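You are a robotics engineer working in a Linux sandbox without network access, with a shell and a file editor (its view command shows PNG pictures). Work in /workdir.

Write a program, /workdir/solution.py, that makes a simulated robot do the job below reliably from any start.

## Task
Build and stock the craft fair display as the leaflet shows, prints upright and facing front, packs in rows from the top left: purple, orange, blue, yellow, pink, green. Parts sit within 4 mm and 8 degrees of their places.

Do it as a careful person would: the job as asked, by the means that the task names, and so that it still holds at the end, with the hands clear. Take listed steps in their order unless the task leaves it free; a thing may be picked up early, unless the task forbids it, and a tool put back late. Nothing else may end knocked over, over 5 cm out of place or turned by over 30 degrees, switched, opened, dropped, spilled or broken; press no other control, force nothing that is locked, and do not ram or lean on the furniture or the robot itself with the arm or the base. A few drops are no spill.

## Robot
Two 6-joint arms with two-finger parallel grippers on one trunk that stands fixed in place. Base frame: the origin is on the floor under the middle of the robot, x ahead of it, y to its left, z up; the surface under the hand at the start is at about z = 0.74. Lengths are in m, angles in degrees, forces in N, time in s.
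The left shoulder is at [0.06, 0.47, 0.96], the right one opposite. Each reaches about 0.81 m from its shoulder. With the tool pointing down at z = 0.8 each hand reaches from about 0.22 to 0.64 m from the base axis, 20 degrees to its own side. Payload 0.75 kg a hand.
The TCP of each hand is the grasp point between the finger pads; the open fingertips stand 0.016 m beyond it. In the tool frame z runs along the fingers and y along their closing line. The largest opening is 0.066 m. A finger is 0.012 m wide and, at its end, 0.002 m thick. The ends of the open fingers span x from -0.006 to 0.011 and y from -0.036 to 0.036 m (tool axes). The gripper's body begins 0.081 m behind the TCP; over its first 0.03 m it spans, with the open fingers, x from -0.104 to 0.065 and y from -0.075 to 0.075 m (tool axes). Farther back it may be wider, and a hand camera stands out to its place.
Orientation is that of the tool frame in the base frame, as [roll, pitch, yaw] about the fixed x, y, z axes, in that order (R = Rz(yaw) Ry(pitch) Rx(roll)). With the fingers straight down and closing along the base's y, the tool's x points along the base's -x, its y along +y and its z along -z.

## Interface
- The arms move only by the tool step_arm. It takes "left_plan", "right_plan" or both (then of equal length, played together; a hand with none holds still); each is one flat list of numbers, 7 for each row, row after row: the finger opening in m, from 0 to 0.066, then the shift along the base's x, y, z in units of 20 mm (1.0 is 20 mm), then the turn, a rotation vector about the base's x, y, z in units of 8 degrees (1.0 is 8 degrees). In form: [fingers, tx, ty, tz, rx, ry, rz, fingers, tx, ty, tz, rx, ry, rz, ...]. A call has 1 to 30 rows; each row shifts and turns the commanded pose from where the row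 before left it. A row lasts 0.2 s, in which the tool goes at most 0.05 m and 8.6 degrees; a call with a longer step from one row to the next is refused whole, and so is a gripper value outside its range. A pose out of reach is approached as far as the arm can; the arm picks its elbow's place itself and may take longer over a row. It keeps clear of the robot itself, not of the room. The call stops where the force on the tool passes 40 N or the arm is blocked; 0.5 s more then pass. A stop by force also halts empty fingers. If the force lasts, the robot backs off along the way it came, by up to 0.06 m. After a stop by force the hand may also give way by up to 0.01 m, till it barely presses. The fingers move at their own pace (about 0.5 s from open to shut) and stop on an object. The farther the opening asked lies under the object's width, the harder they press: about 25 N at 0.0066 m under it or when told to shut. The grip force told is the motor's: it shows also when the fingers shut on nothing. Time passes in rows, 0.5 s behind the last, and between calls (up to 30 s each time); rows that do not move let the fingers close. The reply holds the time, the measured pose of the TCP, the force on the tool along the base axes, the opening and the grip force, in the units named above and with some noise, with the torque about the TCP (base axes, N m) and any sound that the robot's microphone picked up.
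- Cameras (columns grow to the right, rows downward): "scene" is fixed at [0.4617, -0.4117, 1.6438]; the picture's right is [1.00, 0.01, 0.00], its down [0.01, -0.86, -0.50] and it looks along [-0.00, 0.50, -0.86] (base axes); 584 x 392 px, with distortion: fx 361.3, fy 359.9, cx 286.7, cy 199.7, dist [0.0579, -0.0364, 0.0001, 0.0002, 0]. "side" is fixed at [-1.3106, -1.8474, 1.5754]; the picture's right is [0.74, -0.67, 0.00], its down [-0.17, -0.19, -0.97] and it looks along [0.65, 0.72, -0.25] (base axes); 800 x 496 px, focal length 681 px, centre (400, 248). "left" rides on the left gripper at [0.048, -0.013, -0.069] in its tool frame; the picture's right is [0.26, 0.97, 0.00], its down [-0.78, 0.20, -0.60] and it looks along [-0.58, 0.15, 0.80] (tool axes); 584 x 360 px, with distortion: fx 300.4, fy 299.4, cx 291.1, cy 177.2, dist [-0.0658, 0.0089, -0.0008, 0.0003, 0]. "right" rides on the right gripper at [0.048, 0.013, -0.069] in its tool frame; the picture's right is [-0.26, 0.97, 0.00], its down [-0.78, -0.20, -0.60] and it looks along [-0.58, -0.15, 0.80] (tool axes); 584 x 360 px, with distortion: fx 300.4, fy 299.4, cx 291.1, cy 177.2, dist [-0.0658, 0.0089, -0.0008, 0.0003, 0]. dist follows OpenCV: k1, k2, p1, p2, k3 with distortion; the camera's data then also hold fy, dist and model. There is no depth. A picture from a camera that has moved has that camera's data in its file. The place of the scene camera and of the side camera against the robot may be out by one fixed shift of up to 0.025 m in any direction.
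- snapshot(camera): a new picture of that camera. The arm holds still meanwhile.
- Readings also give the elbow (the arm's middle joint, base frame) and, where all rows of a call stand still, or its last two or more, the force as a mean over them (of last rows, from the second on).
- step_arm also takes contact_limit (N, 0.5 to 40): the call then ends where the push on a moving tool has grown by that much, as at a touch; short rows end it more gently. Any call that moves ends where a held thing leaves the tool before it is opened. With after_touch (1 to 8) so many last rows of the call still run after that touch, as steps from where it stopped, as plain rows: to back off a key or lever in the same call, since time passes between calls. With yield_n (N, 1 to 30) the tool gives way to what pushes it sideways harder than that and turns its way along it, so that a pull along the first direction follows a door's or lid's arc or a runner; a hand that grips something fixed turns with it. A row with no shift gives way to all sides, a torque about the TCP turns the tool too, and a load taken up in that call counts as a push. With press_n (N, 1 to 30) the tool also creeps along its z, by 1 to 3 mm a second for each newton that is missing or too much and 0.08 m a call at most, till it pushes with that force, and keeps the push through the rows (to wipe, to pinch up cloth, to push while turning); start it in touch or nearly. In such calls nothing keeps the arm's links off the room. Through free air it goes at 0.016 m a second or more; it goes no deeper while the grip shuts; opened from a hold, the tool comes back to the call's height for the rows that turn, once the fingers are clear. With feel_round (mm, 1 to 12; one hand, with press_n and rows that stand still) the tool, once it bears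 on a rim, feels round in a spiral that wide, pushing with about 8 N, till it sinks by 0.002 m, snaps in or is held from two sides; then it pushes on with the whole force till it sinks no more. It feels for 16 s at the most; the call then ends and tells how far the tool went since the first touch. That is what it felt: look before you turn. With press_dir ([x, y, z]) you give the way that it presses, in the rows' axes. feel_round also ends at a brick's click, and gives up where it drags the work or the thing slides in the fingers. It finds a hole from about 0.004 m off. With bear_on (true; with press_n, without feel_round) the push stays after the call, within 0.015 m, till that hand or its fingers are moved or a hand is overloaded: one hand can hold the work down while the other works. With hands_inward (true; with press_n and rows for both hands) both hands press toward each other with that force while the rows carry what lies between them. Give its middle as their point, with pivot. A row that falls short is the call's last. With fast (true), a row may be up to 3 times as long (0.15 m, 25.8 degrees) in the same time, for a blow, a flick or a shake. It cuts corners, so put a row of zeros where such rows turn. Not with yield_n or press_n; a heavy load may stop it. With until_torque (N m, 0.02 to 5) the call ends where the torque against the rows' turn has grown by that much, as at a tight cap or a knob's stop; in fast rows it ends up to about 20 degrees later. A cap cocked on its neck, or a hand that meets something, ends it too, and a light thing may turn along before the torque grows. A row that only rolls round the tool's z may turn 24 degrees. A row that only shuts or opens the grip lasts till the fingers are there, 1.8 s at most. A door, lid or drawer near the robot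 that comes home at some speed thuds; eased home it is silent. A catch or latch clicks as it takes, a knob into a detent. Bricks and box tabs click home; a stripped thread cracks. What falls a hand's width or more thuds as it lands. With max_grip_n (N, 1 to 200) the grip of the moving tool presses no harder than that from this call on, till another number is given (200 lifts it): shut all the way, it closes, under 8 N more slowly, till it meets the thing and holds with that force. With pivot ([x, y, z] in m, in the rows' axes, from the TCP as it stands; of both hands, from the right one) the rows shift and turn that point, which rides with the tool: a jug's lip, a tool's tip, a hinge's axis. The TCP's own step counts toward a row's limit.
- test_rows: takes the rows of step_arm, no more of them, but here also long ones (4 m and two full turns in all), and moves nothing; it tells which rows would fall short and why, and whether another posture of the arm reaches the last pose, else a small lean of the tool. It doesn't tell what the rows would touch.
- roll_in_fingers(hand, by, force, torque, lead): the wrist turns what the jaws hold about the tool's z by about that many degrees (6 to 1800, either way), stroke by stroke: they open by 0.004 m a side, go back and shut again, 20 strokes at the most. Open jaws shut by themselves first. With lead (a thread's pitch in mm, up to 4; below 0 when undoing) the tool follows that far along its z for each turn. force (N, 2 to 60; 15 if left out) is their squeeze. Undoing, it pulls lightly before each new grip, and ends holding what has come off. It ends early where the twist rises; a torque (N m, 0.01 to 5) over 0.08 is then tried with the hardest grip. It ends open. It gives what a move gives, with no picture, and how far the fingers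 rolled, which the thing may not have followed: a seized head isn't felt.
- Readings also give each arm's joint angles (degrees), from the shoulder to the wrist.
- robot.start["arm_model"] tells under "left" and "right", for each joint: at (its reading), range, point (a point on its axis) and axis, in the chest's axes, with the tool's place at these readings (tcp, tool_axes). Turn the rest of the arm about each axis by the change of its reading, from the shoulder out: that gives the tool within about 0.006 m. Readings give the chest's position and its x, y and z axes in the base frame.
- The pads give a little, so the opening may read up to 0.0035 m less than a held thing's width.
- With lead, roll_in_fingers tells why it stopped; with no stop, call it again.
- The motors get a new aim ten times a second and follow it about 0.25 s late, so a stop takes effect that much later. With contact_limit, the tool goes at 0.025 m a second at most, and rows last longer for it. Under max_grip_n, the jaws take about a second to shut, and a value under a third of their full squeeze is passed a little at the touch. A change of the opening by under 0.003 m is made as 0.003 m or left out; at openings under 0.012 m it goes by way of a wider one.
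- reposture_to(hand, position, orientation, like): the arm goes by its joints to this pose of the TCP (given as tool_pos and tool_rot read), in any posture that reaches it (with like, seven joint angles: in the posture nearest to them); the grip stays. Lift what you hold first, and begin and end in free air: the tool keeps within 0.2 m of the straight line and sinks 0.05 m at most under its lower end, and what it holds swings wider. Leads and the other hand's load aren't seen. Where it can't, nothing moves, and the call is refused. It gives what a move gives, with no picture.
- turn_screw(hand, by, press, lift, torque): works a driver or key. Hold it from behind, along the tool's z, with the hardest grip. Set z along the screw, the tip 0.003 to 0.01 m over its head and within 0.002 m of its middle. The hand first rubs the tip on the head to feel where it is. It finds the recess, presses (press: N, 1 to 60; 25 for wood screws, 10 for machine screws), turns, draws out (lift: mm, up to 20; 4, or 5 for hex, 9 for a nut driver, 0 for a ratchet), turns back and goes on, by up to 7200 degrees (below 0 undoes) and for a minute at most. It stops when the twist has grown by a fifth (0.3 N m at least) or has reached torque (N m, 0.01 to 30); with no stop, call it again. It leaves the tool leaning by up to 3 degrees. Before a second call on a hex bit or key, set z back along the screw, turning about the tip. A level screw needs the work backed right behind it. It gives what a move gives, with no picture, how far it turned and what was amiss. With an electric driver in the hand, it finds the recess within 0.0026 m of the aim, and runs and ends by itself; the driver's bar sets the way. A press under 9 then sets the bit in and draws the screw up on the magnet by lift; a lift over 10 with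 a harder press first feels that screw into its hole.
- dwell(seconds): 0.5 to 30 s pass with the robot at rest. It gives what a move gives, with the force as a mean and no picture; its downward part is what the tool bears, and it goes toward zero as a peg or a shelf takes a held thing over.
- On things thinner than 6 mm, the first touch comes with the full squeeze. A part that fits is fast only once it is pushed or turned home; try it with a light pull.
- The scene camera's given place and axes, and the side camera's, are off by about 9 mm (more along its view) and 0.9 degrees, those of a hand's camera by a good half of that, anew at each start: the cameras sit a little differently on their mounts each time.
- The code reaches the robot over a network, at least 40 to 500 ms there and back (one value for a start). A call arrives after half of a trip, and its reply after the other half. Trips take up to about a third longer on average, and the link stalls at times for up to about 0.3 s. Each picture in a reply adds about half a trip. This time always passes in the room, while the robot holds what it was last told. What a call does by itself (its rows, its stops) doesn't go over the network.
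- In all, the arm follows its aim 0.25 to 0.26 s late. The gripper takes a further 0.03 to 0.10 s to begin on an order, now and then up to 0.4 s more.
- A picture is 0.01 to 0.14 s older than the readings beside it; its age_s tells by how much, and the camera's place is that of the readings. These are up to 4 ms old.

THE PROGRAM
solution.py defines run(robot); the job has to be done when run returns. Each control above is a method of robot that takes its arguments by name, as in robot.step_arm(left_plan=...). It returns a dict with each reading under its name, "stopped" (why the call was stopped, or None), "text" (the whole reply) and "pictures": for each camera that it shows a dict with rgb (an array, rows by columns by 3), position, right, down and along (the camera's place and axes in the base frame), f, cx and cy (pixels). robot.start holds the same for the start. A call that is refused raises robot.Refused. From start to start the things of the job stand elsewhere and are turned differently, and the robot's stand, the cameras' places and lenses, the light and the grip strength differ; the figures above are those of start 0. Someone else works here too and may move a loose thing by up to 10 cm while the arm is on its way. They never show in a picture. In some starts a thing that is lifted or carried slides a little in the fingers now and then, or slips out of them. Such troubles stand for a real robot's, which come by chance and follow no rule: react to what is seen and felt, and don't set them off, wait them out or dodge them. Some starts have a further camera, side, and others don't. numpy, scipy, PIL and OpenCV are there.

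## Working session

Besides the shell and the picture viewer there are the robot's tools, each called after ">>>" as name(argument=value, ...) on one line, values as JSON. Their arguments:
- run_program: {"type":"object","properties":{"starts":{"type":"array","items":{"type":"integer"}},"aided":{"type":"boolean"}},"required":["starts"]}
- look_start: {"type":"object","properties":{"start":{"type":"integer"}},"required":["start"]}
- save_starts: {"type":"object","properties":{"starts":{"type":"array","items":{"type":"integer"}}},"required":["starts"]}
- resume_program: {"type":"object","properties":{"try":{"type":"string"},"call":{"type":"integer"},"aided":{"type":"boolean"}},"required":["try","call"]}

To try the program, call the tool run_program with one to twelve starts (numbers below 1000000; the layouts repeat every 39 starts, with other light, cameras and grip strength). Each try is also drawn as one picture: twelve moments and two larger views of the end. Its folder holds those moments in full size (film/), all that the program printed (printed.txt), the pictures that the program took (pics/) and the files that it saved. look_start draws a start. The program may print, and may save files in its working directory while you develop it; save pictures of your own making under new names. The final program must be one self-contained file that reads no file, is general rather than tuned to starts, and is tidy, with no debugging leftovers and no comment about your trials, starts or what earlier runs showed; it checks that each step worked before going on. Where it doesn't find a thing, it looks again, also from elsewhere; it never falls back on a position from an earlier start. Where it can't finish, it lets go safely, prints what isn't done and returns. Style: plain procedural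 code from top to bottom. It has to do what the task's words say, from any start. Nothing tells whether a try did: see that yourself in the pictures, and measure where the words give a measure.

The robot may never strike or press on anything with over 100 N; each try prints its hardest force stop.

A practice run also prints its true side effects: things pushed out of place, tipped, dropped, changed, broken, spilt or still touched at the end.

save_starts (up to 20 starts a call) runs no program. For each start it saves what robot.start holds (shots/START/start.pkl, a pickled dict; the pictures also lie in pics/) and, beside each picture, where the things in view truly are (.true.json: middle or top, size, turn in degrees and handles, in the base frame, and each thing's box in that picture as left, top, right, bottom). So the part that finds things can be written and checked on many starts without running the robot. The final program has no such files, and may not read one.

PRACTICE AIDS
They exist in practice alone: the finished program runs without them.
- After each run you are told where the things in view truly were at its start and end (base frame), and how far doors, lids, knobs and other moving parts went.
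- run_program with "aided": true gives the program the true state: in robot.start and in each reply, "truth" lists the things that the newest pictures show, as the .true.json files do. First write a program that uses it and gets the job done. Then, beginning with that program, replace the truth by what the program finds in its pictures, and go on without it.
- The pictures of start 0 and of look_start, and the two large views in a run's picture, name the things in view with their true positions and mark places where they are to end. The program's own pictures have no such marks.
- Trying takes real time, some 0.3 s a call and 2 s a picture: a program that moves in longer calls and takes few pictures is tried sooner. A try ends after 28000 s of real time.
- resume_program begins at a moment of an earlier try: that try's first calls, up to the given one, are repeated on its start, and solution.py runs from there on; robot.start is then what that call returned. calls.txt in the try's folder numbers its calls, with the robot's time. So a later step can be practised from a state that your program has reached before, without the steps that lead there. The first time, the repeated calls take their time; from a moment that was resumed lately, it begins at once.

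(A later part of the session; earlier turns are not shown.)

>>> run_program(starts=[217,218,219,220,222,223,224,225,226,227,228,229])

```text
start 217: the program ran to its end; ended at 666 s after 376 calls; force stops 0; side effects: none; picture: runs/049_start217/film.png
truly, at the start (base frame, m): stepped side middle [0.511, -0.149, 0.831], turned -90.0 degrees; stepped side middle [0.511, -0.197, 0.831], turned -90.0 degrees; slotted shelf middle [0.358, 0.418, 0.759], turned 77.0 degrees; slotted shelf middle [0.435, 0.368, 0.759], turned -90.0 degrees; slotted shelf middle [0.49, 0.366, 0.759], turned -92.0 degrees; navy sign middle [0.58, 0.366, 0.782], turned -90.0 degrees; pink sticker pack middle [0.57, -0.259, 0.781], turned -90.0 degrees; green sticker pack middle [0.38, -0.337, 0.781], turned -90.0 degrees; blue sticker pack middle [0.57, -0.337, 0.781], turned -90.0 degrees; yellow sticker pack middle [0.475, -0.259, 0.781], turned -90.0 degrees; purple sticker pack middle [0.38, -0.259, 0.781], turned -90.0 degrees; orange sticker pack middle [0.475, -0.337, 0.781], turned -90.0 degrees; price tag middle [0.365, 0.186, 0.78], turned -90.0 degrees; purple tester spray middle [0.314, -0.25, 0.799], turned 75.0 degrees; display base middle [0.495, 0.056, 0.755], turned -90.0 degrees; display board middle [0.465, 0.056, 0.752], turned -90.0 degrees
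truly, at the end (base frame, m): stepped side middle [0.496, 0.141, 0.831], turned -90.0 degrees; stepped side middle [0.496, -0.029, 0.831], turned -90.0 degrees; slotted shelf middle [0.524, 0.055, 0.828], turned 90.0 degrees; slotted shelf middle [0.486, 0.056, 0.804], turned -90.0 degrees; slotted shelf middle [0.448, 0.056, 0.78], turned -90.0 degrees; navy sign middle [0.556, 0.056, 0.908], turned -90.0 degrees; pink sticker pack middle [0.449, 0.096, 0.808], turned -90.0 degrees; green sticker pack middle [0.448, 0.017, 0.808], turned -90.0 degrees; blue sticker pack middle [0.486, 0.095, 0.832], turned -90.0 degrees; yellow sticker pack middle [0.486, 0.016, 0.832], turned -90.0 degrees; purple sticker pack middle [0.525, 0.095, 0.856], turned -90.0 degrees; orange sticker pack middle [0.524, 0.015, 0.856], turned -90.0 degrees; price tag middle [0.447, 0.197, 0.78], turned -90.0 degrees; purple tester spray middle [0.454, -0.093, 0.803], turned -90.0 degrees
The display is built and stocked.

start 218: the program ran to its end; ended at 678 s after 389 calls; force stops 0; side effects: none; picture: runs/049_start218/film.png
truly, at the start (base frame, m): stepped side middle [0.511, -0.149, 0.831], turned -90.0 degrees; stepped side middle [0.511, -0.197, 0.831], turned -90.0 degrees; slotted shelf middle [0.367, 0.401, 0.759], turned -73.0 degrees; slotted shelf middle [0.435, 0.368, 0.759], turned -90.0 degrees; slotted shelf middle [0.63, 0.368, 0.758], turned 97.0 degrees; navy sign middle [0.58, 0.366, 0.782], turned -90.0 degrees; pink sticker pack middle [0.57, -0.259, 0.781], turned -90.0 degrees; green sticker pack middle [0.38, -0.337, 0.781], turned -90.0 degrees; blue sticker pack middle [0.57, -0.337, 0.781], turned -90.0 degrees; yellow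 sticker pack middle [0.475, -0.259, 0.781], turned -90.0 degrees; purple sticker pack middle [0.38, -0.259, 0.781], turned -90.0 degrees; orange sticker pack middle [0.475, -0.337, 0.781], turned -90.0 degrees; price tag middle [0.365, 0.186, 0.78], turned -90.0 degrees; purple tester spray middle [0.429, -0.239, 0.799], turned 92.0 degrees; display board middle [0.465, 0.056, 0.752], turned -90.0 degrees; display base middle [0.495, 0.056, 0.755], turned -90.0 degrees
truly, at the end (base frame, m): stepped side middle [0.495, 0.141, 0.831], turned -90.0 degrees; stepped side middle [0.496, -0.029, 0.831], turned -90.0 degrees; slotted shelf middle [0.523, 0.056, 0.828], turned 90.0 degrees; slotted shelf middle [0.486, 0.056, 0.804], turned -90.0 degrees; slotted shelf middle [0.448, 0.056, 0.78], turned -90.0 degrees; navy sign middle [0.555, 0.057, 0.908], turned -90.0 degrees; pink sticker pack middle [0.448, 0.095, 0.808], turned -90.0 degrees; green sticker pack middle [0.448, 0.016, 0.808], turned -90.0 degrees; blue sticker pack middle [0.486, 0.095, 0.832], turned -90.0 degrees; yellow sticker pack middle [0.486, 0.016, 0.832], turned -90.0 degrees; purple sticker pack middle [0.522, 0.096, 0.856], turned -90.0 degrees; orange sticker pack middle [0.52, 0.015, 0.856], turned -90.0 degrees; price tag middle [0.447, 0.197, 0.78], turned -90.0 degrees; purple tester spray middle [0.454, -0.093, 0.803], turned -90.0 degrees
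The display is built and stocked.

start 219: the program ran to its end; ended at 535 s after 284 calls; force stops 0; side effects: none; picture: runs/049_start219/film.png
truly, at the start (base frame, m): stepped side middle [0.511, -0.149, 0.831], turned -90.0 degrees; stepped side middle [0.511, -0.197, 0.831], turned -90.0 degrees; slotted shelf middle [0.33, 0.367, 0.759], turned 106.0 degrees; slotted shelf middle [0.622, 0.442, 0.759], turned 88.0 degrees; slotted shelf middle [0.528, 0.354, 0.759], turned -102.0 degrees; navy sign middle [0.58, 0.366, 0.782], turned -90.0 degrees; pink sticker pack middle [0.57, -0.259, 0.781], turned -90.0 degrees; green sticker pack middle [0.38, -0.337, 0.781], turned -90.0 degrees; blue sticker pack middle [0.57, -0.337, 0.781], turned -90.0 degrees; yellow sticker pack middle [0.475, -0.259, 0.781], turned -90.0 degrees; purple sticker pack middle [0.38, -0.259, 0.781], turned -90.0 degrees; orange sticker pack middle [0.475, -0.337, 0.781], turned -90.0 degrees; price tag middle [0.365, 0.186, 0.78], turned -90.0 degrees; purple tester spray middle [0.318, -0.12, 0.799], turned 71.0 degrees; display base middle [0.495, 0.056, 0.755], turned -90.0 degrees; display board middle [0.465, 0.056, 0.752], turned -90.0 degrees
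truly, at the end (base frame, m): stepped side middle [0.496, -0.032, 0.832], turned -90.0 degrees; stepped side middle [0.495, 0.138, 0.839], turned -90.0 degrees; slotted shelf middle [0.449, 0.055, 0.783], turned 89.0 degrees; slotted shelf middle [0.522, 0.052, 0.833], turned -90.0 degrees; slotted shelf middle [0.486, 0.053, 0.808], turned 90.0 degrees; navy sign middle [0.552, 0.05, 0.914], turned -88.0 degrees; pink sticker pack middle [0.57, -0.259, 0.781], turned -90.0 degrees; green sticker pack middle [0.38, -0.337, 0.781], turned -90.0 degrees; blue sticker pack middle [0.57, -0.337, 0.781], turned -90.0 degrees; yellow sticker pack middle [0.475, -0.259, 0.781], turned -90.0 degrees; purple sticker pack middle [0.38, -0.259, 0.781], turned -90.0 degrees; orange sticker pack middle [0.475, -0.337, 0.781], turned -90.0 degrees; price tag middle [0.365, 0.186, 0.78], turned -90.0 degrees; purple tester spray middle [0.318, -0.12, 0.799], turned 71.0 degrees
sign: the sign does not sit right
left side: no way to take the part
left side: no way to take the part
left side: no way to take the part
left side: no way to take the part
left side: no way to take the part
left side: no way to take the part
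left side: no way to take the part
Not done: left side, bottom shelf, middle shelf, top shelf, sign, purple pack, orange pack, blue pack, yellow pack, pink pack, green pack, tester spray, price tag

start 220: the program ran to its end; ended at 674 s after 391 calls; force stops 0; side effects: none; picture: runs/049_start220/film.png
truly, at the start (base frame, m): stepped side middle [0.461, -0.149, 0.831], turned -90.0 degrees; stepped side middle [0.461, -0.197, 0.831], turned -90.0 degrees; slotted shelf middle [0.31, 0.425, 0.759], turned -106.0 degrees; slotted shelf middle [0.385, 0.368, 0.759], turned -90.0 degrees; slotted shelf middle [0.44, 0.366, 0.759], turned -92.0 degrees; navy sign middle [0.53, 0.366, 0.782], turned -90.0 degrees; pink sticker pack middle [0.52, -0.259, 0.781], turned -90.0 degrees; green sticker pack middle [0.33, -0.337, 0.781], turned -90.0 degrees; blue sticker pack middle [0.52, -0.337, 0.781], turned -90.0 degrees; yellow sticker pack middle [0.425, -0.259, 0.781], turned -90.0 degrees; purple sticker pack middle [0.33, -0.259, 0.781], turned -90.0 degrees; orange sticker pack middle [0.425, -0.337, 0.781], turned -90.0 degrees; price tag middle [0.315, 0.186, 0.78], turned -90.0 degrees; purple tester spray middle [0.382, -0.273, 0.799], turned 51.0 degrees; display board middle [0.415, 0.056, 0.752], turned -90.0 degrees; display base middle [0.445, 0.056, 0.755], turned -90.0 degrees
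truly, at the end (base frame, m): stepped side middle [0.446, 0.141, 0.831], turned -90.0 degrees; stepped side middle [0.446, -0.029, 0.831], turned -90.0 degrees; slotted shelf middle [0.474, 0.055, 0.828], turned -90.0 degrees; slotted shelf middle [0.436, 0.055, 0.804], turned -90.0 degrees; slotted shelf middle [0.398, 0.056, 0.78], turned -90.0 degrees; navy sign middle [0.506, 0.057, 0.908], turned -90.0 degrees; pink sticker pack middle [0.398, 0.097, 0.808], turned -90.0 degrees; green sticker pack middle [0.398, 0.017, 0.808], turned -90.0 degrees; blue sticker pack middle [0.437, 0.095, 0.832], turned -90.0 degrees; yellow sticker pack middle [0.436, 0.016, 0.832], turned -90.0 degrees; purple sticker pack middle [0.474, 0.094, 0.856], turned -90.0 degrees; orange sticker pack middle [0.473, 0.014, 0.856], turned -90.0 degrees; price tag middle [0.397, 0.196, 0.78], turned -90.0 degrees; purple tester spray middle [0.404, -0.093, 0.803], turned -90.0 degrees
The display is built and stocked.

start 222: the program ran to its end; ended at 666 s after 381 calls; force stops 0; side effects: none; picture: runs/049_start222/film.png
truly, at the start (base frame, m): stepped side middle [0.511, -0.149, 0.831], turned -90.0 degrees; stepped side middle [0.511, -0.197, 0.831], turned -90.0 degrees; slotted shelf middle [0.38, 0.37, 0.759], turned -88.0 degrees; slotted shelf middle [0.314, 0.225, 0.759], turned -85.0 degrees; slotted shelf middle [0.631, 0.327, 0.758], turned -100.0 degrees; navy sign middle [0.58, 0.366, 0.782], turned -90.0 degrees; pink sticker pack middle [0.57, -0.259, 0.781], turned -90.0 degrees; green sticker pack middle [0.38, -0.337, 0.781], turned -90.0 degrees; blue sticker pack middle [0.57, -0.337, 0.781], turned -90.0 degrees; yellow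 sticker pack middle [0.475, -0.259, 0.781], turned -90.0 degrees; purple sticker pack middle [0.38, -0.259, 0.781], turned -90.0 degrees; orange sticker pack middle [0.475, -0.337, 0.781], turned -90.0 degrees; price tag middle [0.365, 0.186, 0.78], turned -90.0 degrees; purple tester spray middle [0.333, -0.252, 0.799], turned 32.0 degrees; display board middle [0.465, 0.056, 0.752], turned -90.0 degrees; display base middle [0.495, 0.056, 0.755], turned -90.0 degrees
truly, at the end (base frame, m): stepped side middle [0.496, 0.141, 0.831], turned -90.0 degrees; stepped side middle [0.496, -0.029, 0.831], turned -90.0 degrees; slotted shelf middle [0.486, 0.057, 0.804], turned -90.0 degrees; slotted shelf middle [0.524, 0.057, 0.828], turned -90.0 degrees; slotted shelf middle [0.448, 0.056, 0.78], turned -90.0 degrees; navy sign middle [0.555, 0.056, 0.908], turned -90.0 degrees; pink sticker pack middle [0.448, 0.095, 0.808], turned -90.0 degrees; green sticker pack middle [0.448, 0.017, 0.808], turned -90.0 degrees; blue sticker pack middle [0.486, 0.096, 0.832], turned -90.0 degrees; yellow sticker pack middle [0.487, 0.017, 0.832], turned -90.0 degrees; purple sticker pack middle [0.525, 0.096, 0.856], turned -90.0 degrees; orange sticker pack middle [0.525, 0.017, 0.856], turned -90.0 degrees; price tag middle [0.447, 0.198, 0.78], turned -90.0 degrees; purple tester spray middle [0.453, -0.093, 0.803], turned -90.0 degrees
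The display is built and stocked.

start 223: the program ran to its end; ended at 745 s after 393 calls; force stops 0; side effects: none; picture: runs/049_start223/film.png
truly, at the start (base frame, m): stepped side middle [0.461, -0.099, 0.831], turned -90.0 degrees; stepped side middle [0.461, -0.147, 0.831], turned -90.0 degrees; slotted shelf middle [0.341, 0.367, 0.759], turned 91.0 degrees; slotted shelf middle [0.385, 0.418, 0.759], turned -90.0 degrees; slotted shelf middle [0.44, 0.416, 0.759], turned -92.0 degrees; navy sign middle [0.53, 0.416, 0.782], turned -90.0 degrees; pink sticker pack middle [0.52, -0.209, 0.781], turned -90.0 degrees; green sticker pack middle [0.33, -0.287, 0.781], turned -90.0 degrees; blue sticker pack middle [0.52, -0.287, 0.781], turned -90.0 degrees; yellow sticker pack middle [0.425, -0.209, 0.781], turned -90.0 degrees; purple sticker pack middle [0.33, -0.209, 0.781], turned -90.0 degrees; orange sticker pack middle [0.425, -0.287, 0.781], turned -90.0 degrees; price tag middle [0.315, 0.236, 0.78], turned -90.0 degrees; purple tester spray middle [0.3, -0.016, 0.799], turned -19.0 degrees; display base middle [0.445, 0.106, 0.755], turned -90.0 degrees; display board middle [0.415, 0.106, 0.752], turned -90.0 degrees
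truly, at the end (base frame, m): stepped side middle [0.446, 0.191, 0.831], turned -90.0 degrees; stepped side middle [0.446, 0.021, 0.831], turned -90.0 degrees; slotted shelf middle [0.474, 0.107, 0.828], turned 90.0 degrees; slotted shelf middle [0.436, 0.105, 0.804], turned -90.0 degrees; slotted shelf middle [0.398, 0.105, 0.78], turned -90.0 degrees; navy sign middle [0.506, 0.106, 0.908], turned -90.0 degrees; pink sticker pack middle [0.399, 0.144, 0.808], turned -90.0 degrees; green sticker pack middle [0.399, 0.066, 0.808], turned -90.0 degrees; blue sticker pack middle [0.436, 0.145, 0.832], turned -90.0 degrees; yellow sticker pack middle [0.437, 0.065, 0.832], turned -90.0 degrees; purple sticker pack middle [0.474, 0.146, 0.856], turned -90.0 degrees; orange sticker pack middle [0.475, 0.068, 0.856], turned -90.0 degrees; price tag middle [0.395, 0.247, 0.78], turned -90.0 degrees; purple tester spray middle [0.403, -0.043, 0.803], turned -91.0 degrees
The display is built and stocked.

start 224: the program ran to its end; ended at 683 s after 393 calls; force stops 0; side effects: none; picture: runs/049_start224/film.png
truly, at the start (base frame, m): stepped side middle [0.511, -0.099, 0.831], turned -90.0 degrees; stepped side middle [0.511, -0.147, 0.831], turned -90.0 degrees; slotted shelf middle [0.338, 0.389, 0.759], turned -120.0 degrees; slotted shelf middle [0.5, 0.468, 0.759], turned -118.0 degrees; slotted shelf middle [0.623, 0.249, 0.759], turned -97.0 degrees; navy sign middle [0.58, 0.416, 0.782], turned -90.0 degrees; pink sticker pack middle [0.57, -0.209, 0.781], turned -90.0 degrees; green sticker pack middle [0.38, -0.287, 0.781], turned -90.0 degrees; blue sticker pack middle [0.57, -0.287, 0.781], turned -90.0 degrees; yellow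 sticker pack middle [0.475, -0.209, 0.781], turned -90.0 degrees; purple sticker pack middle [0.38, -0.209, 0.781], turned -90.0 degrees; orange sticker pack middle [0.475, -0.287, 0.781], turned -90.0 degrees; price tag middle [0.365, 0.236, 0.78], turned -90.0 degrees; purple tester spray middle [0.334, -0.097, 0.799], turned 18.0 degrees; display board middle [0.465, 0.106, 0.752], turned -90.0 degrees; display base middle [0.495, 0.106, 0.755], turned -90.0 degrees
truly, at the end (base frame, m): stepped side middle [0.495, 0.021, 0.831], turned -90.0 degrees; stepped side middle [0.496, 0.191, 0.831], turned -90.0 degrees; slotted shelf middle [0.485, 0.107, 0.804], turned 90.0 degrees; slotted shelf middle [0.448, 0.106, 0.78], turned -90.0 degrees; slotted shelf middle [0.523, 0.106, 0.828], turned -90.0 degrees; navy sign middle [0.555, 0.105, 0.908], turned -90.0 degrees; pink sticker pack middle [0.449, 0.146, 0.808], turned -90.0 degrees; green sticker pack middle [0.448, 0.067, 0.808], turned -90.0 degrees; blue sticker pack middle [0.486, 0.146, 0.832], turned -90.0 degrees; yellow sticker pack middle [0.485, 0.067, 0.832], turned -90.0 degrees; purple sticker pack middle [0.524, 0.146, 0.856], turned -90.0 degrees; orange sticker pack middle [0.524, 0.066, 0.856], turned -90.0 degrees; price tag middle [0.448, 0.248, 0.78], turned -89.0 degrees; purple tester spray middle [0.453, -0.043, 0.803], turned -90.0 degrees
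The display is built and stocked.

start 225: the program ran to its end; ended at 663 s after 382 calls; force stops 0; side effects: none; picture: runs/049_start225/film.png
truly, at the start (base frame, m): stepped side middle [0.511, -0.149, 0.831], turned -90.0 degrees; stepped side middle [0.511, -0.197, 0.831], turned -90.0 degrees; slotted shelf middle [0.493, 0.35, 0.759], turned -98.0 degrees; slotted shelf middle [0.435, 0.368, 0.759], turned -90.0 degrees; slotted shelf middle [0.326, 0.2, 0.759], turned 89.0 degrees; navy sign middle [0.58, 0.366, 0.782], turned -90.0 degrees; pink sticker pack middle [0.57, -0.259, 0.781], turned -90.0 degrees; green sticker pack middle [0.38, -0.337, 0.781], turned -90.0 degrees; blue sticker pack middle [0.57, -0.337, 0.781], turned -90.0 degrees; yellow sticker pack middle [0.475, -0.259, 0.781], turned -90.0 degrees; purple sticker pack middle [0.38, -0.259, 0.781], turned -90.0 degrees; orange sticker pack middle [0.475, -0.337, 0.781], turned -90.0 degrees; price tag middle [0.365, 0.186, 0.78], turned -90.0 degrees; purple tester spray middle [0.327, -0.068, 0.799], turned 20.0 degrees; display board middle [0.465, 0.056, 0.752], turned -90.0 degrees; display base middle [0.495, 0.056, 0.755], turned -90.0 degrees
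truly, at the end (base frame, m): stepped side middle [0.496, 0.141, 0.831], turned -90.0 degrees; stepped side middle [0.496, -0.029, 0.831], turned -90.0 degrees; slotted shelf middle [0.448, 0.056, 0.78], turned -90.0 degrees; slotted shelf middle [0.486, 0.055, 0.804], turned -90.0 degrees; slotted shelf middle [0.524, 0.055, 0.828], turned 90.0 degrees; navy sign middle [0.555, 0.056, 0.908], turned -90.0 degrees; pink sticker pack middle [0.448, 0.095, 0.808], turned -90.0 degrees; green sticker pack middle [0.448, 0.017, 0.808], turned -90.0 degrees; blue sticker pack middle [0.486, 0.095, 0.832], turned -90.0 degrees; yellow sticker pack middle [0.486, 0.016, 0.832], turned -90.0 degrees; purple sticker pack middle [0.524, 0.096, 0.856], turned -90.0 degrees; orange sticker pack middle [0.524, 0.016, 0.856], turned -90.0 degrees; price tag middle [0.447, 0.196, 0.78], turned -90.0 degrees; purple tester spray middle [0.453, -0.093, 0.803], turned -91.0 degrees
The display is built and stocked.

start 226: the program ran to its end; ended at 691 s after 386 calls; force stops 0; side effects: none; picture: runs/049_start226/film.png
truly, at the start (base frame, m): stepped side middle [0.511, -0.149, 0.831], turned -90.0 degrees; stepped side middle [0.511, -0.197, 0.831], turned -90.0 degrees; slotted shelf middle [0.323, 0.371, 0.759], turned -121.0 degrees; slotted shelf middle [0.435, 0.368, 0.759], turned -90.0 degrees; slotted shelf middle [0.49, 0.366, 0.759], turned -92.0 degrees; navy sign middle [0.58, 0.366, 0.782], turned -90.0 degrees; pink sticker pack middle [0.57, -0.259, 0.781], turned -90.0 degrees; green sticker pack middle [0.38, -0.337, 0.781], turned -90.0 degrees; blue sticker pack middle [0.57, -0.337, 0.781], turned -90.0 degrees; yellow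 sticker pack middle [0.475, -0.259, 0.781], turned -90.0 degrees; purple sticker pack middle [0.38, -0.259, 0.781], turned -90.0 degrees; orange sticker pack middle [0.475, -0.337, 0.781], turned -90.0 degrees; price tag middle [0.365, 0.186, 0.78], turned -90.0 degrees; purple tester spray middle [0.398, -0.196, 0.799], turned 178.0 degrees; display base middle [0.495, 0.056, 0.755], turned -90.0 degrees; display board middle [0.465, 0.056, 0.752], turned -90.0 degrees
truly, at the end (base frame, m): stepped side middle [0.496, -0.029, 0.831], turned -90.0 degrees; stepped side middle [0.496, 0.141, 0.831], turned -90.0 degrees; slotted shelf middle [0.523, 0.057, 0.828], turned -90.0 degrees; slotted shelf middle [0.485, 0.055, 0.804], turned -90.0 degrees; slotted shelf middle [0.447, 0.055, 0.78], turned -90.0 degrees; navy sign middle [0.555, 0.055, 0.908], turned -90.0 degrees; pink sticker pack middle [0.448, 0.094, 0.808], turned -90.0 degrees; green sticker pack middle [0.447, 0.014, 0.808], turned -90.0 degrees; blue sticker pack middle [0.486, 0.095, 0.832], turned -90.0 degrees; yellow sticker pack middle [0.486, 0.015, 0.832], turned -90.0 degrees; purple sticker pack middle [0.523, 0.096, 0.856], turned -90.0 degrees; orange sticker pack middle [0.523, 0.018, 0.856], turned -90.0 degrees; price tag middle [0.447, 0.196, 0.78], turned -90.0 degrees; purple tester spray middle [0.453, -0.094, 0.803], turned -90.0 degrees
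The display is built and stocked.

start 227: the program ran to its end; ended at 846 s after 461 calls; force stops 0; side effects: none; picture: runs/049_start227/film.png
truly, at the start (base frame, m): stepped side middle [0.561, -0.149, 0.831], turned -90.0 degrees; stepped side middle [0.561, -0.197, 0.831], turned -90.0 degrees; slotted shelf middle [0.43, 0.37, 0.759], turned -88.0 degrees; slotted shelf middle [0.485, 0.368, 0.759], turned -90.0 degrees; slotted shelf middle [0.547, 0.357, 0.759], turned 86.0 degrees; navy sign middle [0.63, 0.366, 0.782], turned -90.0 degrees; pink sticker pack middle [0.62, -0.259, 0.781], turned -90.0 degrees; green sticker pack middle [0.43, -0.337, 0.781], turned -90.0 degrees; blue sticker pack middle [0.62, -0.337, 0.781], turned -90.0 degrees; yellow sticker pack middle [0.525, -0.259, 0.781], turned -90.0 degrees; purple sticker pack middle [0.43, -0.259, 0.781], turned -90.0 degrees; orange sticker pack middle [0.525, -0.337, 0.781], turned -90.0 degrees; price tag middle [0.415, 0.186, 0.78], turned -90.0 degrees; purple tester spray middle [0.401, 0.083, 0.799], turned 20.0 degrees; display board middle [0.515, 0.056, 0.752], turned -90.0 degrees; display base middle [0.545, 0.056, 0.755], turned -90.0 degrees
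truly, at the end (base frame, m): stepped side middle [0.545, 0.14, 0.831], turned -90.0 degrees; stepped side middle [0.544, -0.03, 0.831], turned -90.0 degrees; slotted shelf middle [0.496, 0.055, 0.78], turned -90.0 degrees; slotted shelf middle [0.534, 0.055, 0.804], turned -90.0 degrees; slotted shelf middle [0.573, 0.054, 0.828], turned 90.0 degrees; navy sign middle [0.604, 0.055, 0.908], turned -90.0 degrees; pink sticker pack middle [0.496, 0.095, 0.808], turned -90.0 degrees; green sticker pack middle [0.495, 0.015, 0.808], turned -90.0 degrees; blue sticker pack middle [0.535, 0.094, 0.832], turned -90.0 degrees; yellow sticker pack middle [0.534, 0.015, 0.832], turned -90.0 degrees; purple sticker pack middle [0.573, 0.094, 0.856], turned -91.0 degrees; orange sticker pack middle [0.57, 0.013, 0.856], turned -90.0 degrees; price tag middle [0.497, 0.196, 0.78], turned -90.0 degrees; purple tester spray middle [0.501, -0.095, 0.803], turned -90.0 degrees
pink pack: the pack 5 does not sit right
The display is built and stocked.

start 228: the program ran to its end; ended at 786 s after 399 calls; force stops 0; side effects: none; picture: runs/049_start228/film.png
truly, at the start (base frame, m): stepped side middle [0.461, -0.099, 0.831], turned -90.0 degrees; stepped side middle [0.461, -0.147, 0.831], turned -90.0 degrees; slotted shelf middle [0.333, 0.39, 0.759], turned -88.0 degrees; slotted shelf middle [0.283, 0.32, 0.759], turned 94.0 degrees; slotted shelf middle [0.482, 0.461, 0.759], turned 101.0 degrees; navy sign middle [0.53, 0.416, 0.782], turned -90.0 degrees; pink sticker pack middle [0.52, -0.209, 0.781], turned -90.0 degrees; green sticker pack middle [0.33, -0.287, 0.781], turned -90.0 degrees; blue sticker pack middle [0.52, -0.287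, 0.781], turned -90.0 degrees; yellow sticker pack middle [0.425, -0.209, 0.781], turned -90.0 degrees; purple sticker pack middle [0.33, -0.209, 0.781], turned -90.0 degrees; orange sticker pack middle [0.425, -0.287, 0.781], turned -90.0 degrees; price tag middle [0.315, 0.236, 0.78], turned -90.0 degrees; purple tester spray middle [0.565, 0.059, 0.799], turned 90.0 degrees; display base middle [0.445, 0.106, 0.755], turned -90.0 degrees; display board middle [0.415, 0.106, 0.752], turned -90.0 degrees
truly, at the end (base frame, m): stepped side middle [0.446, 0.021, 0.831], turned -90.0 degrees; stepped side middle [0.446, 0.191, 0.831], turned -90.0 degrees; slotted shelf middle [0.436, 0.105, 0.804], turned -90.0 degrees; slotted shelf middle [0.398, 0.105, 0.78], turned 90.0 degrees; slotted shelf middle [0.473, 0.106, 0.828], turned 90.0 degrees; navy sign middle [0.506, 0.105, 0.908], turned -90.0 degrees; pink sticker pack middle [0.473, 0.147, 0.856], turned -90.0 degrees; green sticker pack middle [0.398, 0.066, 0.808], turned -90.0 degrees; blue sticker pack middle [0.435, 0.144, 0.832], turned -90.0 degrees; yellow sticker pack middle [0.435, 0.066, 0.832], turned -90.0 degrees; purple sticker pack middle [0.398, 0.144, 0.808], turned -90.0 degrees; orange sticker pack middle [0.473, 0.067, 0.856], turned -90.0 degrees; price tag middle [0.397, 0.247, 0.78], turned -90.0 degrees; purple tester spray middle [0.404, -0.043, 0.803], turned -90.0 degrees
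The display is built and stocked.

start 229: the program ran to its end; ended at 689 s after 410 calls; force stops 0; side effects: none; picture: runs/049_start229/film.png
truly, at the start (base frame, m): stepped side middle [0.561, -0.149, 0.831], turned -90.0 degrees; stepped side middle [0.561, -0.197, 0.831], turned -90.0 degrees; slotted shelf middle [0.366, 0.433, 0.759], turned 67.0 degrees; slotted shelf middle [0.485, 0.368, 0.759], turned -90.0 degrees; slotted shelf middle [0.535, 0.42, 0.759], turned 93.0 degrees; navy sign middle [0.63, 0.366, 0.782], turned -90.0 degrees; pink sticker pack middle [0.62, -0.259, 0.781], turned -90.0 degrees; green sticker pack middle [0.43, -0.337, 0.781], turned -90.0 degrees; blue sticker pack middle [0.62, -0.337, 0.781], turned -90.0 degrees; yellow sticker pack middle [0.525, -0.259, 0.781], turned -90.0 degrees; purple sticker pack middle [0.43, -0.259, 0.781], turned -90.0 degrees; orange sticker pack middle [0.525, -0.337, 0.781], turned -90.0 degrees; price tag middle [0.415, 0.186, 0.78], turned -90.0 degrees; purple tester spray middle [0.472, -0.242, 0.799], turned -78.0 degrees; display board middle [0.515, 0.056, 0.752], turned -90.0 degrees; display base middle [0.545, 0.056, 0.755], turned -90.0 degrees
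truly, at the end (base frame, m): stepped side middle [0.546, -0.029, 0.831], turned -90.0 degrees; stepped side middle [0.546, 0.141, 0.831], turned -90.0 degrees; slotted shelf middle [0.574, 0.056, 0.828], turned 90.0 degrees; slotted shelf middle [0.536, 0.056, 0.804], turned -90.0 degrees; slotted shelf middle [0.498, 0.055, 0.78], turned 90.0 degrees; navy sign middle [0.606, 0.056, 0.908], turned -90.0 degrees; pink sticker pack middle [0.499, 0.095, 0.808], turned -90.0 degrees; green sticker pack middle [0.498, 0.015, 0.808], turned -90.0 degrees; blue sticker pack middle [0.537, 0.097, 0.832], turned -90.0 degrees; yellow sticker pack middle [0.536, 0.017, 0.832], turned -90.0 degrees; purple sticker pack middle [0.574, 0.097, 0.856], turned -90.0 degrees; orange sticker pack middle [0.574, 0.017, 0.856], turned -90.0 degrees; price tag middle [0.498, 0.197, 0.78], turned -89.0 degrees; purple tester spray middle [0.503, -0.094, 0.803], turned -90.0 degrees
The display is built and stocked.
```

```bash
cd /workdir; grep -n -A32 "^def colour_votes" src/60_look.py; grep -n -B1 -A14 "^def make_view" src/40_fit.py;  grep -n -A8 "^def colours_at" src/*.py; ls runs/049_start228/pics | grep png | head -40 | tr '\n' ' '; echo; ls runs/049_start219/pics | grep png | tr '\n' ' '; cat runs/049_start219/calls.txt | sed -n 130,230p | awk '{printf "%s:%s:%s ", $1,$2,substr($4,1,4)}'
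```

```text
318:def colour_votes(views, part):
319-    """How much of each of the packs' colours the part shows."""
320-    votes = np.full(len(PACK_HUES), 0.1)
321-    for view in views:
322-        colours = view.rgb[::2, ::2][view.shows == part.name]
323-        if len(colours):
324-            votes += [likeness(view, colours, hue).sum() for hue in PACK_HUES.values()]
325-    return votes / votes.sum()
326-
327-
328-def outline_guesses(world, views, kind, rest, count):
329-    """Poses, on the mat and off it, at which the pictures show an outline like that of the part's top,
330-    when it lies turned by rest."""
331-    low = put(rest, np.vstack(kind.shape.solids))[:, 2].min()
332-    rest = raised(rest, -low)
333-    rest[:2, 3] -= put(rest, kind.shape.centre)[:2]
334-    points, along = put(rest, kind.shape.p), kind.shape.along @ rest[:3, :3].T
335-    top = (points[:, 2] > points[:, 2].max() - 0.5) & (np.abs(along[:, 2]) < 0.1)
336-    area = cells(*FIELD, CELL)
337-    area[..., 2] = ground_under(world, area)
338-    total, weight = 0, 1.0
339-    for view in views:
340-        colours, plain, pixels = laid_out(view, area + points[:, 2].max() * Z)
341-        gx, gy = (cv2.Sobel(np.log(colours + 40), cv2.CV_32F, *d) / 4 for d in ((0, 1), (1, 0)))
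342-        slope = ((gx + 1j * gy) ** 2).mean(2)
343-        plain = cv2.erode((plain & ~accounted(view, pixels)).astype(np.uint8), np.ones((3, 3)))
344-        total, weight = total + plain * slope / (np.abs(slope) + 0.1 ** 2), weight + plain
345-    field = cv2.GaussianBlur(np.dstack([(total / weight).real, (total / weight).imag]).astype(np.float32), (0, 0), 0.8)
346-    half, yaws, matches = int(kind.shape.radius / CELL) + 2, np.arange(0, 360, 2.0), []
347-    field = cv2.copyMakeBorder(field, *[half] * 4, cv2.BORDER_CONSTANT)
348-    for R in turn(Z, yaws):
349-        across = -((along[top] @ R.T) @ [1, 1j, 0]) ** 2
350-        pattern = np.zeros((2 * half + 1, 2 * half + 1, 2), np.float32)
29-
30:def make_view(picture, chain):
31-    lens = (picture['f'], picture.get('fy', picture['f']), picture['cx'], picture['cy'],
32-            np.array(picture.get('dist', np.zeros(5)), float))
33-    return Bag(rgb=np.asarray(picture['rgb'], np.float32), lens=lens, chain=list(chain), items=[])
34-
35-
36-def project(view, points):
37-    """Pixels of points that are given in the camera's frame."""
38-    fx, fy, cx, cy, (k1, k2, p1, p2, k3) = view.lens
39-    x, y = (points[..., i] / np.maximum(points[..., 2], 1.0) for i in (0, 1))
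40-    r2 = np.minimum(x * x + y * y, 2.0)
41-    k = 1 + r2 * (k1 + r2 * (k2 + r2 * k3))
42-    return np.stack([fx * (x * k + 2 * p1 * x * y + p2 * (r2 + 2 * x * x)) + cx,
43-                     fy * (y * k + p1 * (r2 + 2 * y * y) + 2 * p2 * x * y) + cy], -1)
44-
src/40_fit.py:58:def colours_at(view, pixels):
src/40_fit.py-59-    pixels = pixels.astype(np.float32)
src/40_fit.py-60-    return cv2.remap(view.rgb, pixels[..., 0], pixels[..., 1], cv2.INTER_LINEAR, borderMode=cv2.BORDER_REPLICATE)
src/40_fit.py-61-
src/40_fit.py-62-
src/40_fit.py-63-def cast(view, rays, skip=()):
src/40_fit.py-64-    """The first item that each ray of the camera meets: its t and its number (-1 for none)."""
src/40_fit.py-65-    camera = chain_frame(view.chain)
src/40_fit.py-66-    first, which = np.full(len(rays), np.inf), np.full(len(rays), -1)
000_left.png 000_right.png 000_scene.png 000_side.png 002_left.png 003_right.png 006_left.png 007_right.png 008_scene.png 011_left.png 012_right.png 014_left.png 015_right.png 018_left.png 019_right.png 022_left.png 023_right.png 026_left.png 037_right.png 038_left.png 049_left.png 050_right.png 057_left.png 058_right.png 062_left.png 063_right.png 066_right.png 077_left.png 078_right.png 088_right.png 089_left.png 096_right.png 097_left.png 100_right.png 101_left.png 105_right.png 112_left.png 113_right.png 122_left.png 123_right.png 
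000_left.png 000_right.png 000_scene.png 000_side.png 002_left.png 003_right.png 006_left.png 007_right.png 008_scene.png 011_left.png 012_right.png 014_left.png 015_right.png 018_left.png 019_right.png 021_right.png 024_right.png 033_left.png 034_right.png 045_right.png 046_left.png 056_right.png 057_left.png 060_right.png 061_left.png 065_right.png 075_left.png 076_right.png 092_left.png 093_right.png 096_left.png 097_right.png 100_left.png 108_right.png 109_left.png 119_right.png 120_left.png 123_right.png 124_left.png 127_left.png 136_right.png 137_left.png 146_right.png 147_left.png 150_right.png 151_left.png 154_left.png 162_right.png 163_left.png 172_left.png 173_right.png 184_right.png 185_left.png 192_right.png 193_left.png 196_right.png 197_left.png 201_left.png 209_right.png 210_left.png 225_right.png 226_left.png 228_right.png 229_left.png 243_right.png 244_left.png 247_right.png 248_left.png 251_left.png 252_right.png 254_left.png 255_right.png 257_left.png 258_right.png 260_left.png 261_right.png 263_left.png 264_right.png 267_left.png 268_right.png 270_left.png 271_right.png 273_left.png 274_right.png 276_left.png 277_right.png 279_left.png 280_right.png 283_left.png 284_right.png 286_left.png 287_right.png 289_left.png 290_right.png 292_right.png 295_left.png 296_right.png 298_left.png 299_right.png 301_right.png 303_left.png 304_right.png 306_left.png 307_right.png 310_right.png 312_left.png 313_right.png 315_left.png 316_right.png 318_left.png 130:258.2:step 131:258.2:snap 132:260.5:step 133:262.1:step 134:263.5:step 135:265.0:step 136:271.8:step 137:275.1:step 138:275.2:snap 139:275.3:snap 140:278.1:step 141:279.6:step 142:281.0:step 143:282.4:step 144:284.0:step 145:290.7:step 146:291.7:step 147:291.7:snap 148:291.8:snap 149:294.9:step 150:296.1:step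 151:297.6:step 152:298.6:step 153:300.0:step 154:301.4:step 155:303.4:step 156:310.2:step 157:312.6:step 158:312.7:snap 159:312.7:snap 160:315.8:step 161:316.8:step 162:317.9:step 163:318.9:step 164:320.5:step 165:321.7:step 166:321.8:snap 167:321.9:snap 168:324.8:step 169:326.4:step 170:326.4:snap 171:326.5:snap 172:335.2:step 173:336.8:step 174:336.9:snap 175:339.2:step 176:340.8:step 177:341.8:step 178:343.2:step 179:344.9:step 180:351.6:step 181:351.6:snap 182:351.7:snap 183:353.8:step 184:354.7:step 185:355.7:step 186:356.7:step 187:358.1:step 188:359.0:step 189:360.0:step 190:361.4:step 191:363.5:step 192:365.5:step 193:368.1:step 194:369.9:step 195:372.5:step 196:372.5:snap 197:372.6:snap 198:375.9:step 199:375.9:snap 200:376.0:snap 201:378.5:step 202:379.7:step 203:380.9:step 204:381.9:step 205:382.9:step 206:383.8:step 207:385.2:step 208:386.4:step 209:388.6:step 210:389.8:step 211:392.3:step 212:393.7:step 213:393.8:snap 214:393.9:snap 215:396.1:step 216:398.3:step 217:398.4:snap 218:398.5:snap 219:405.2:step 220:405.3:snap 221:405.5:snap 222:409.1:step 223:409.1:snap 224:409.4:snap 225:415.4:step 226:415.5:snap 227:415.7:snap 228:420.1:step 229:420.3:snap 230:420.5:snap 
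```

View /workdir/runs/049_start219/film.png

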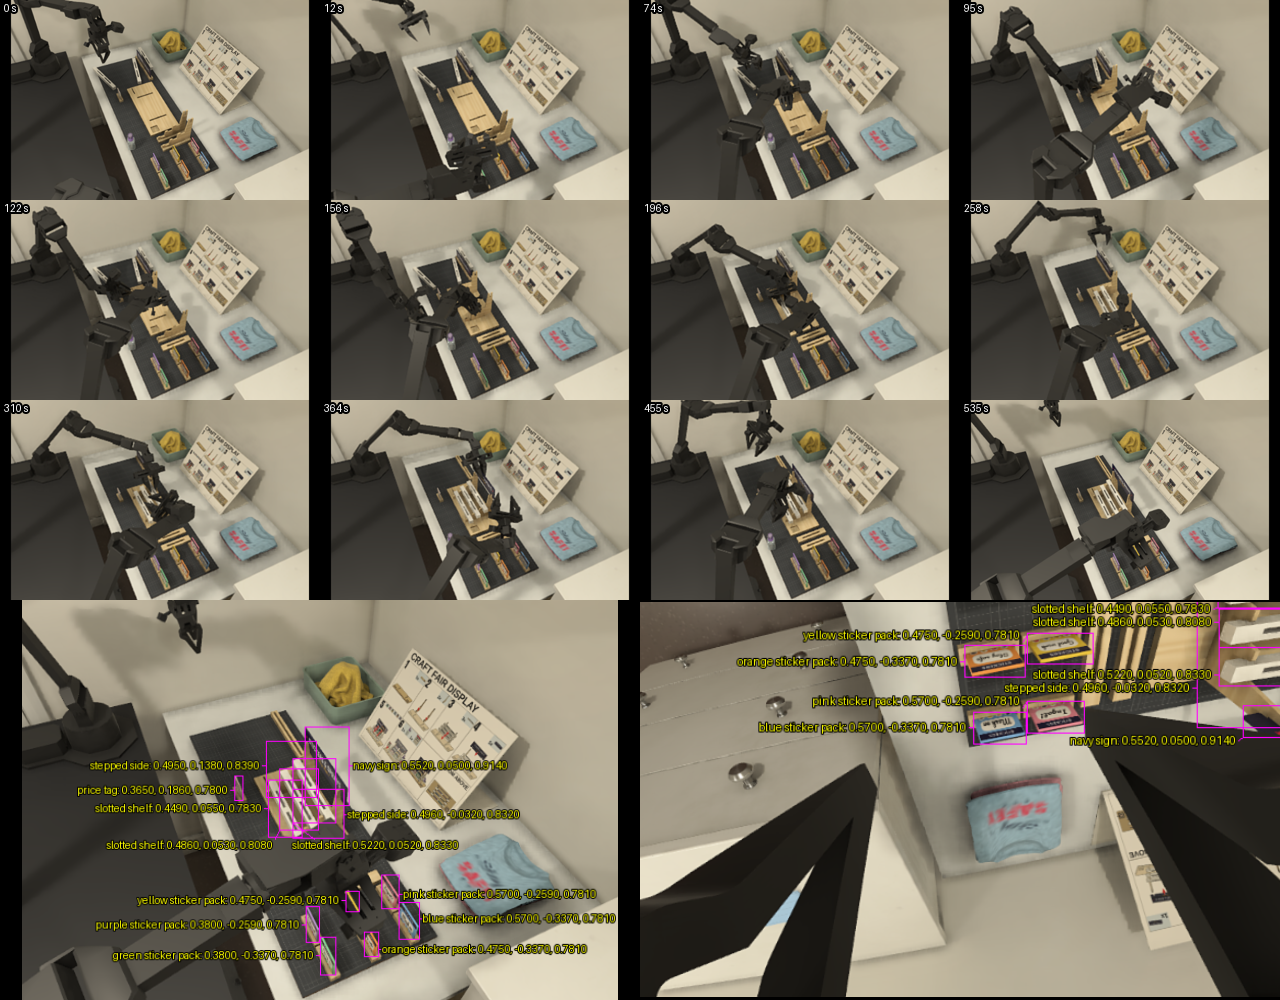

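```bash
cd /workdir; python - <<'EOF'
import cv2, numpy as np, glob
def mont(run,names,out,cols):
    ims=[]
    for n in names:
        im=cv2.imread(f'runs/{run}/pics/{n}.png')[::-1,::-1].copy()
        cv2.putText(im,n,(5,20),0,0.7,(0,255,255),2); ims.append(im)
    cv2.imwrite(out,np.vstack([np.hstack(ims[i:i+cols]) for i in range(0,len(ims),cols)]))
mont('049_start219',['209_right','210_left','225_right','226_left','228_right','229_left','243_right','244_left','247_right'],'v/m.png',3)
mont('049_start228',['011_left','012_right','014_left','015_right','018_left','019_right','022_left','023_right','026_left'],'v/m2.png',3)
EOF
grep -n -A16 "^def likeness" src/60_look.py; sed -n 209,250p src/60_look.py
```

```text
313:def likeness(view, colours, hue):
314-    found, strength = hue_and_strength(view, colours)
315-    return np.exp(-(((found - hue + 180) % 360 - 180) / 22) ** 2) * np.clip(strength / 0.3, 0, 1) ** 2
316-
317-
318-def colour_votes(views, part):
319-    """How much of each of the packs' colours the part shows."""
320-    votes = np.full(len(PACK_HUES), 0.1)
321-    for view in views:
322-        colours = view.rgb[::2, ::2][view.shows == part.name]
323-        if len(colours):
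324-            votes += [likeness(view, colours, hue).sum() for hue in PACK_HUES.values()]
325-    return votes / votes.sum()
326-
327-
328-def outline_guesses(world, views, kind, rest, count):
329-    """Poses, on the mat and off it, at which the pictures show an outline like that of the part's top,
def survey_view(view):
    """Note for each second pixel which known item it shows and how far off that is,
    and for each pixel whether known things account for an edge there."""
    h, w = view.rgb.shape[:2]
    pixels = np.stack(np.meshgrid(np.arange(0, w, 2), np.arange(0, h, 2)), -1)
    depth, which = cast(view, pixel_rays(view, pixels))
    view.depth = cv2.erode(np.minimum(depth, 1e4).astype(np.float32).reshape(pixels.shape[:2]), np.ones((3, 3)))
    view.shows = np.array([it.name for it in view.items] + [''])[which].reshape(pixels.shape[:2])
    view.tones = np.array([it.shape.tone for it in view.items] + [MIXED])[which].reshape(pixels.shape[:2])
    view.white = np.median(view.rgb[::2, ::2][view.shows == 'table'], 0) if (view.shows == 'table').sum() > 200 else np.full(3, 180.0)
    plain = [it.name for it in view.items if it.name.split()[0] in ('table', 'mat', 'base', 'side', 'shelf')]
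    busy = np.kron(~np.isin(view.shows, plain + ['']), np.ones((2, 2), np.uint8))
    edged = [k for k, it in enumerate(view.items) if len(it.shape.p)]
    if edged:
        busy[tuple(np.round(edge_samples(view, edged, 1.5).pixel).astype(int).T[::-1])] = 1
    view.accounted = cv2.dilate(busy, np.ones((4, 4)))
    return view


def accounted(view, pixels):
    return cv2.remap(view.accounted, pixels.astype(np.float32), None, cv2.INTER_NEAREST) > 0


def laid_out(view, points):
    """The colours at a grid of points, which of them are in plain view, and their pixels."""
    local = put(inv(chain_frame(view.chain)), points)
    pixels = project(view, local).astype(np.float32)
    depth = cv2.remap(view.depth, pixels / 2, None, cv2.INTER_NEAREST)
    return colours_at(view, pixels), in_picture(view, pixels) & (local[..., 2] > 20) & (local[..., 2] < depth + 6), pixels


def peaks(score, count, apart):
    """The rows and columns of the highest peaks of a map."""
    tops = np.argwhere(score >= cv2.dilate(score, np.ones((apart, apart))))
    return tops[np.argsort(-score[tuple(tops.T)])[:count]]


def scene_view(world, picture):
    """A picture of the scene camera, in the robot's frame."""
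    for arm in world.arms:
        place_arm(arm, arm.shoulder)
    return frozen(make_view(picture, [node(read_camera(picture))]), arm_items(world))
```

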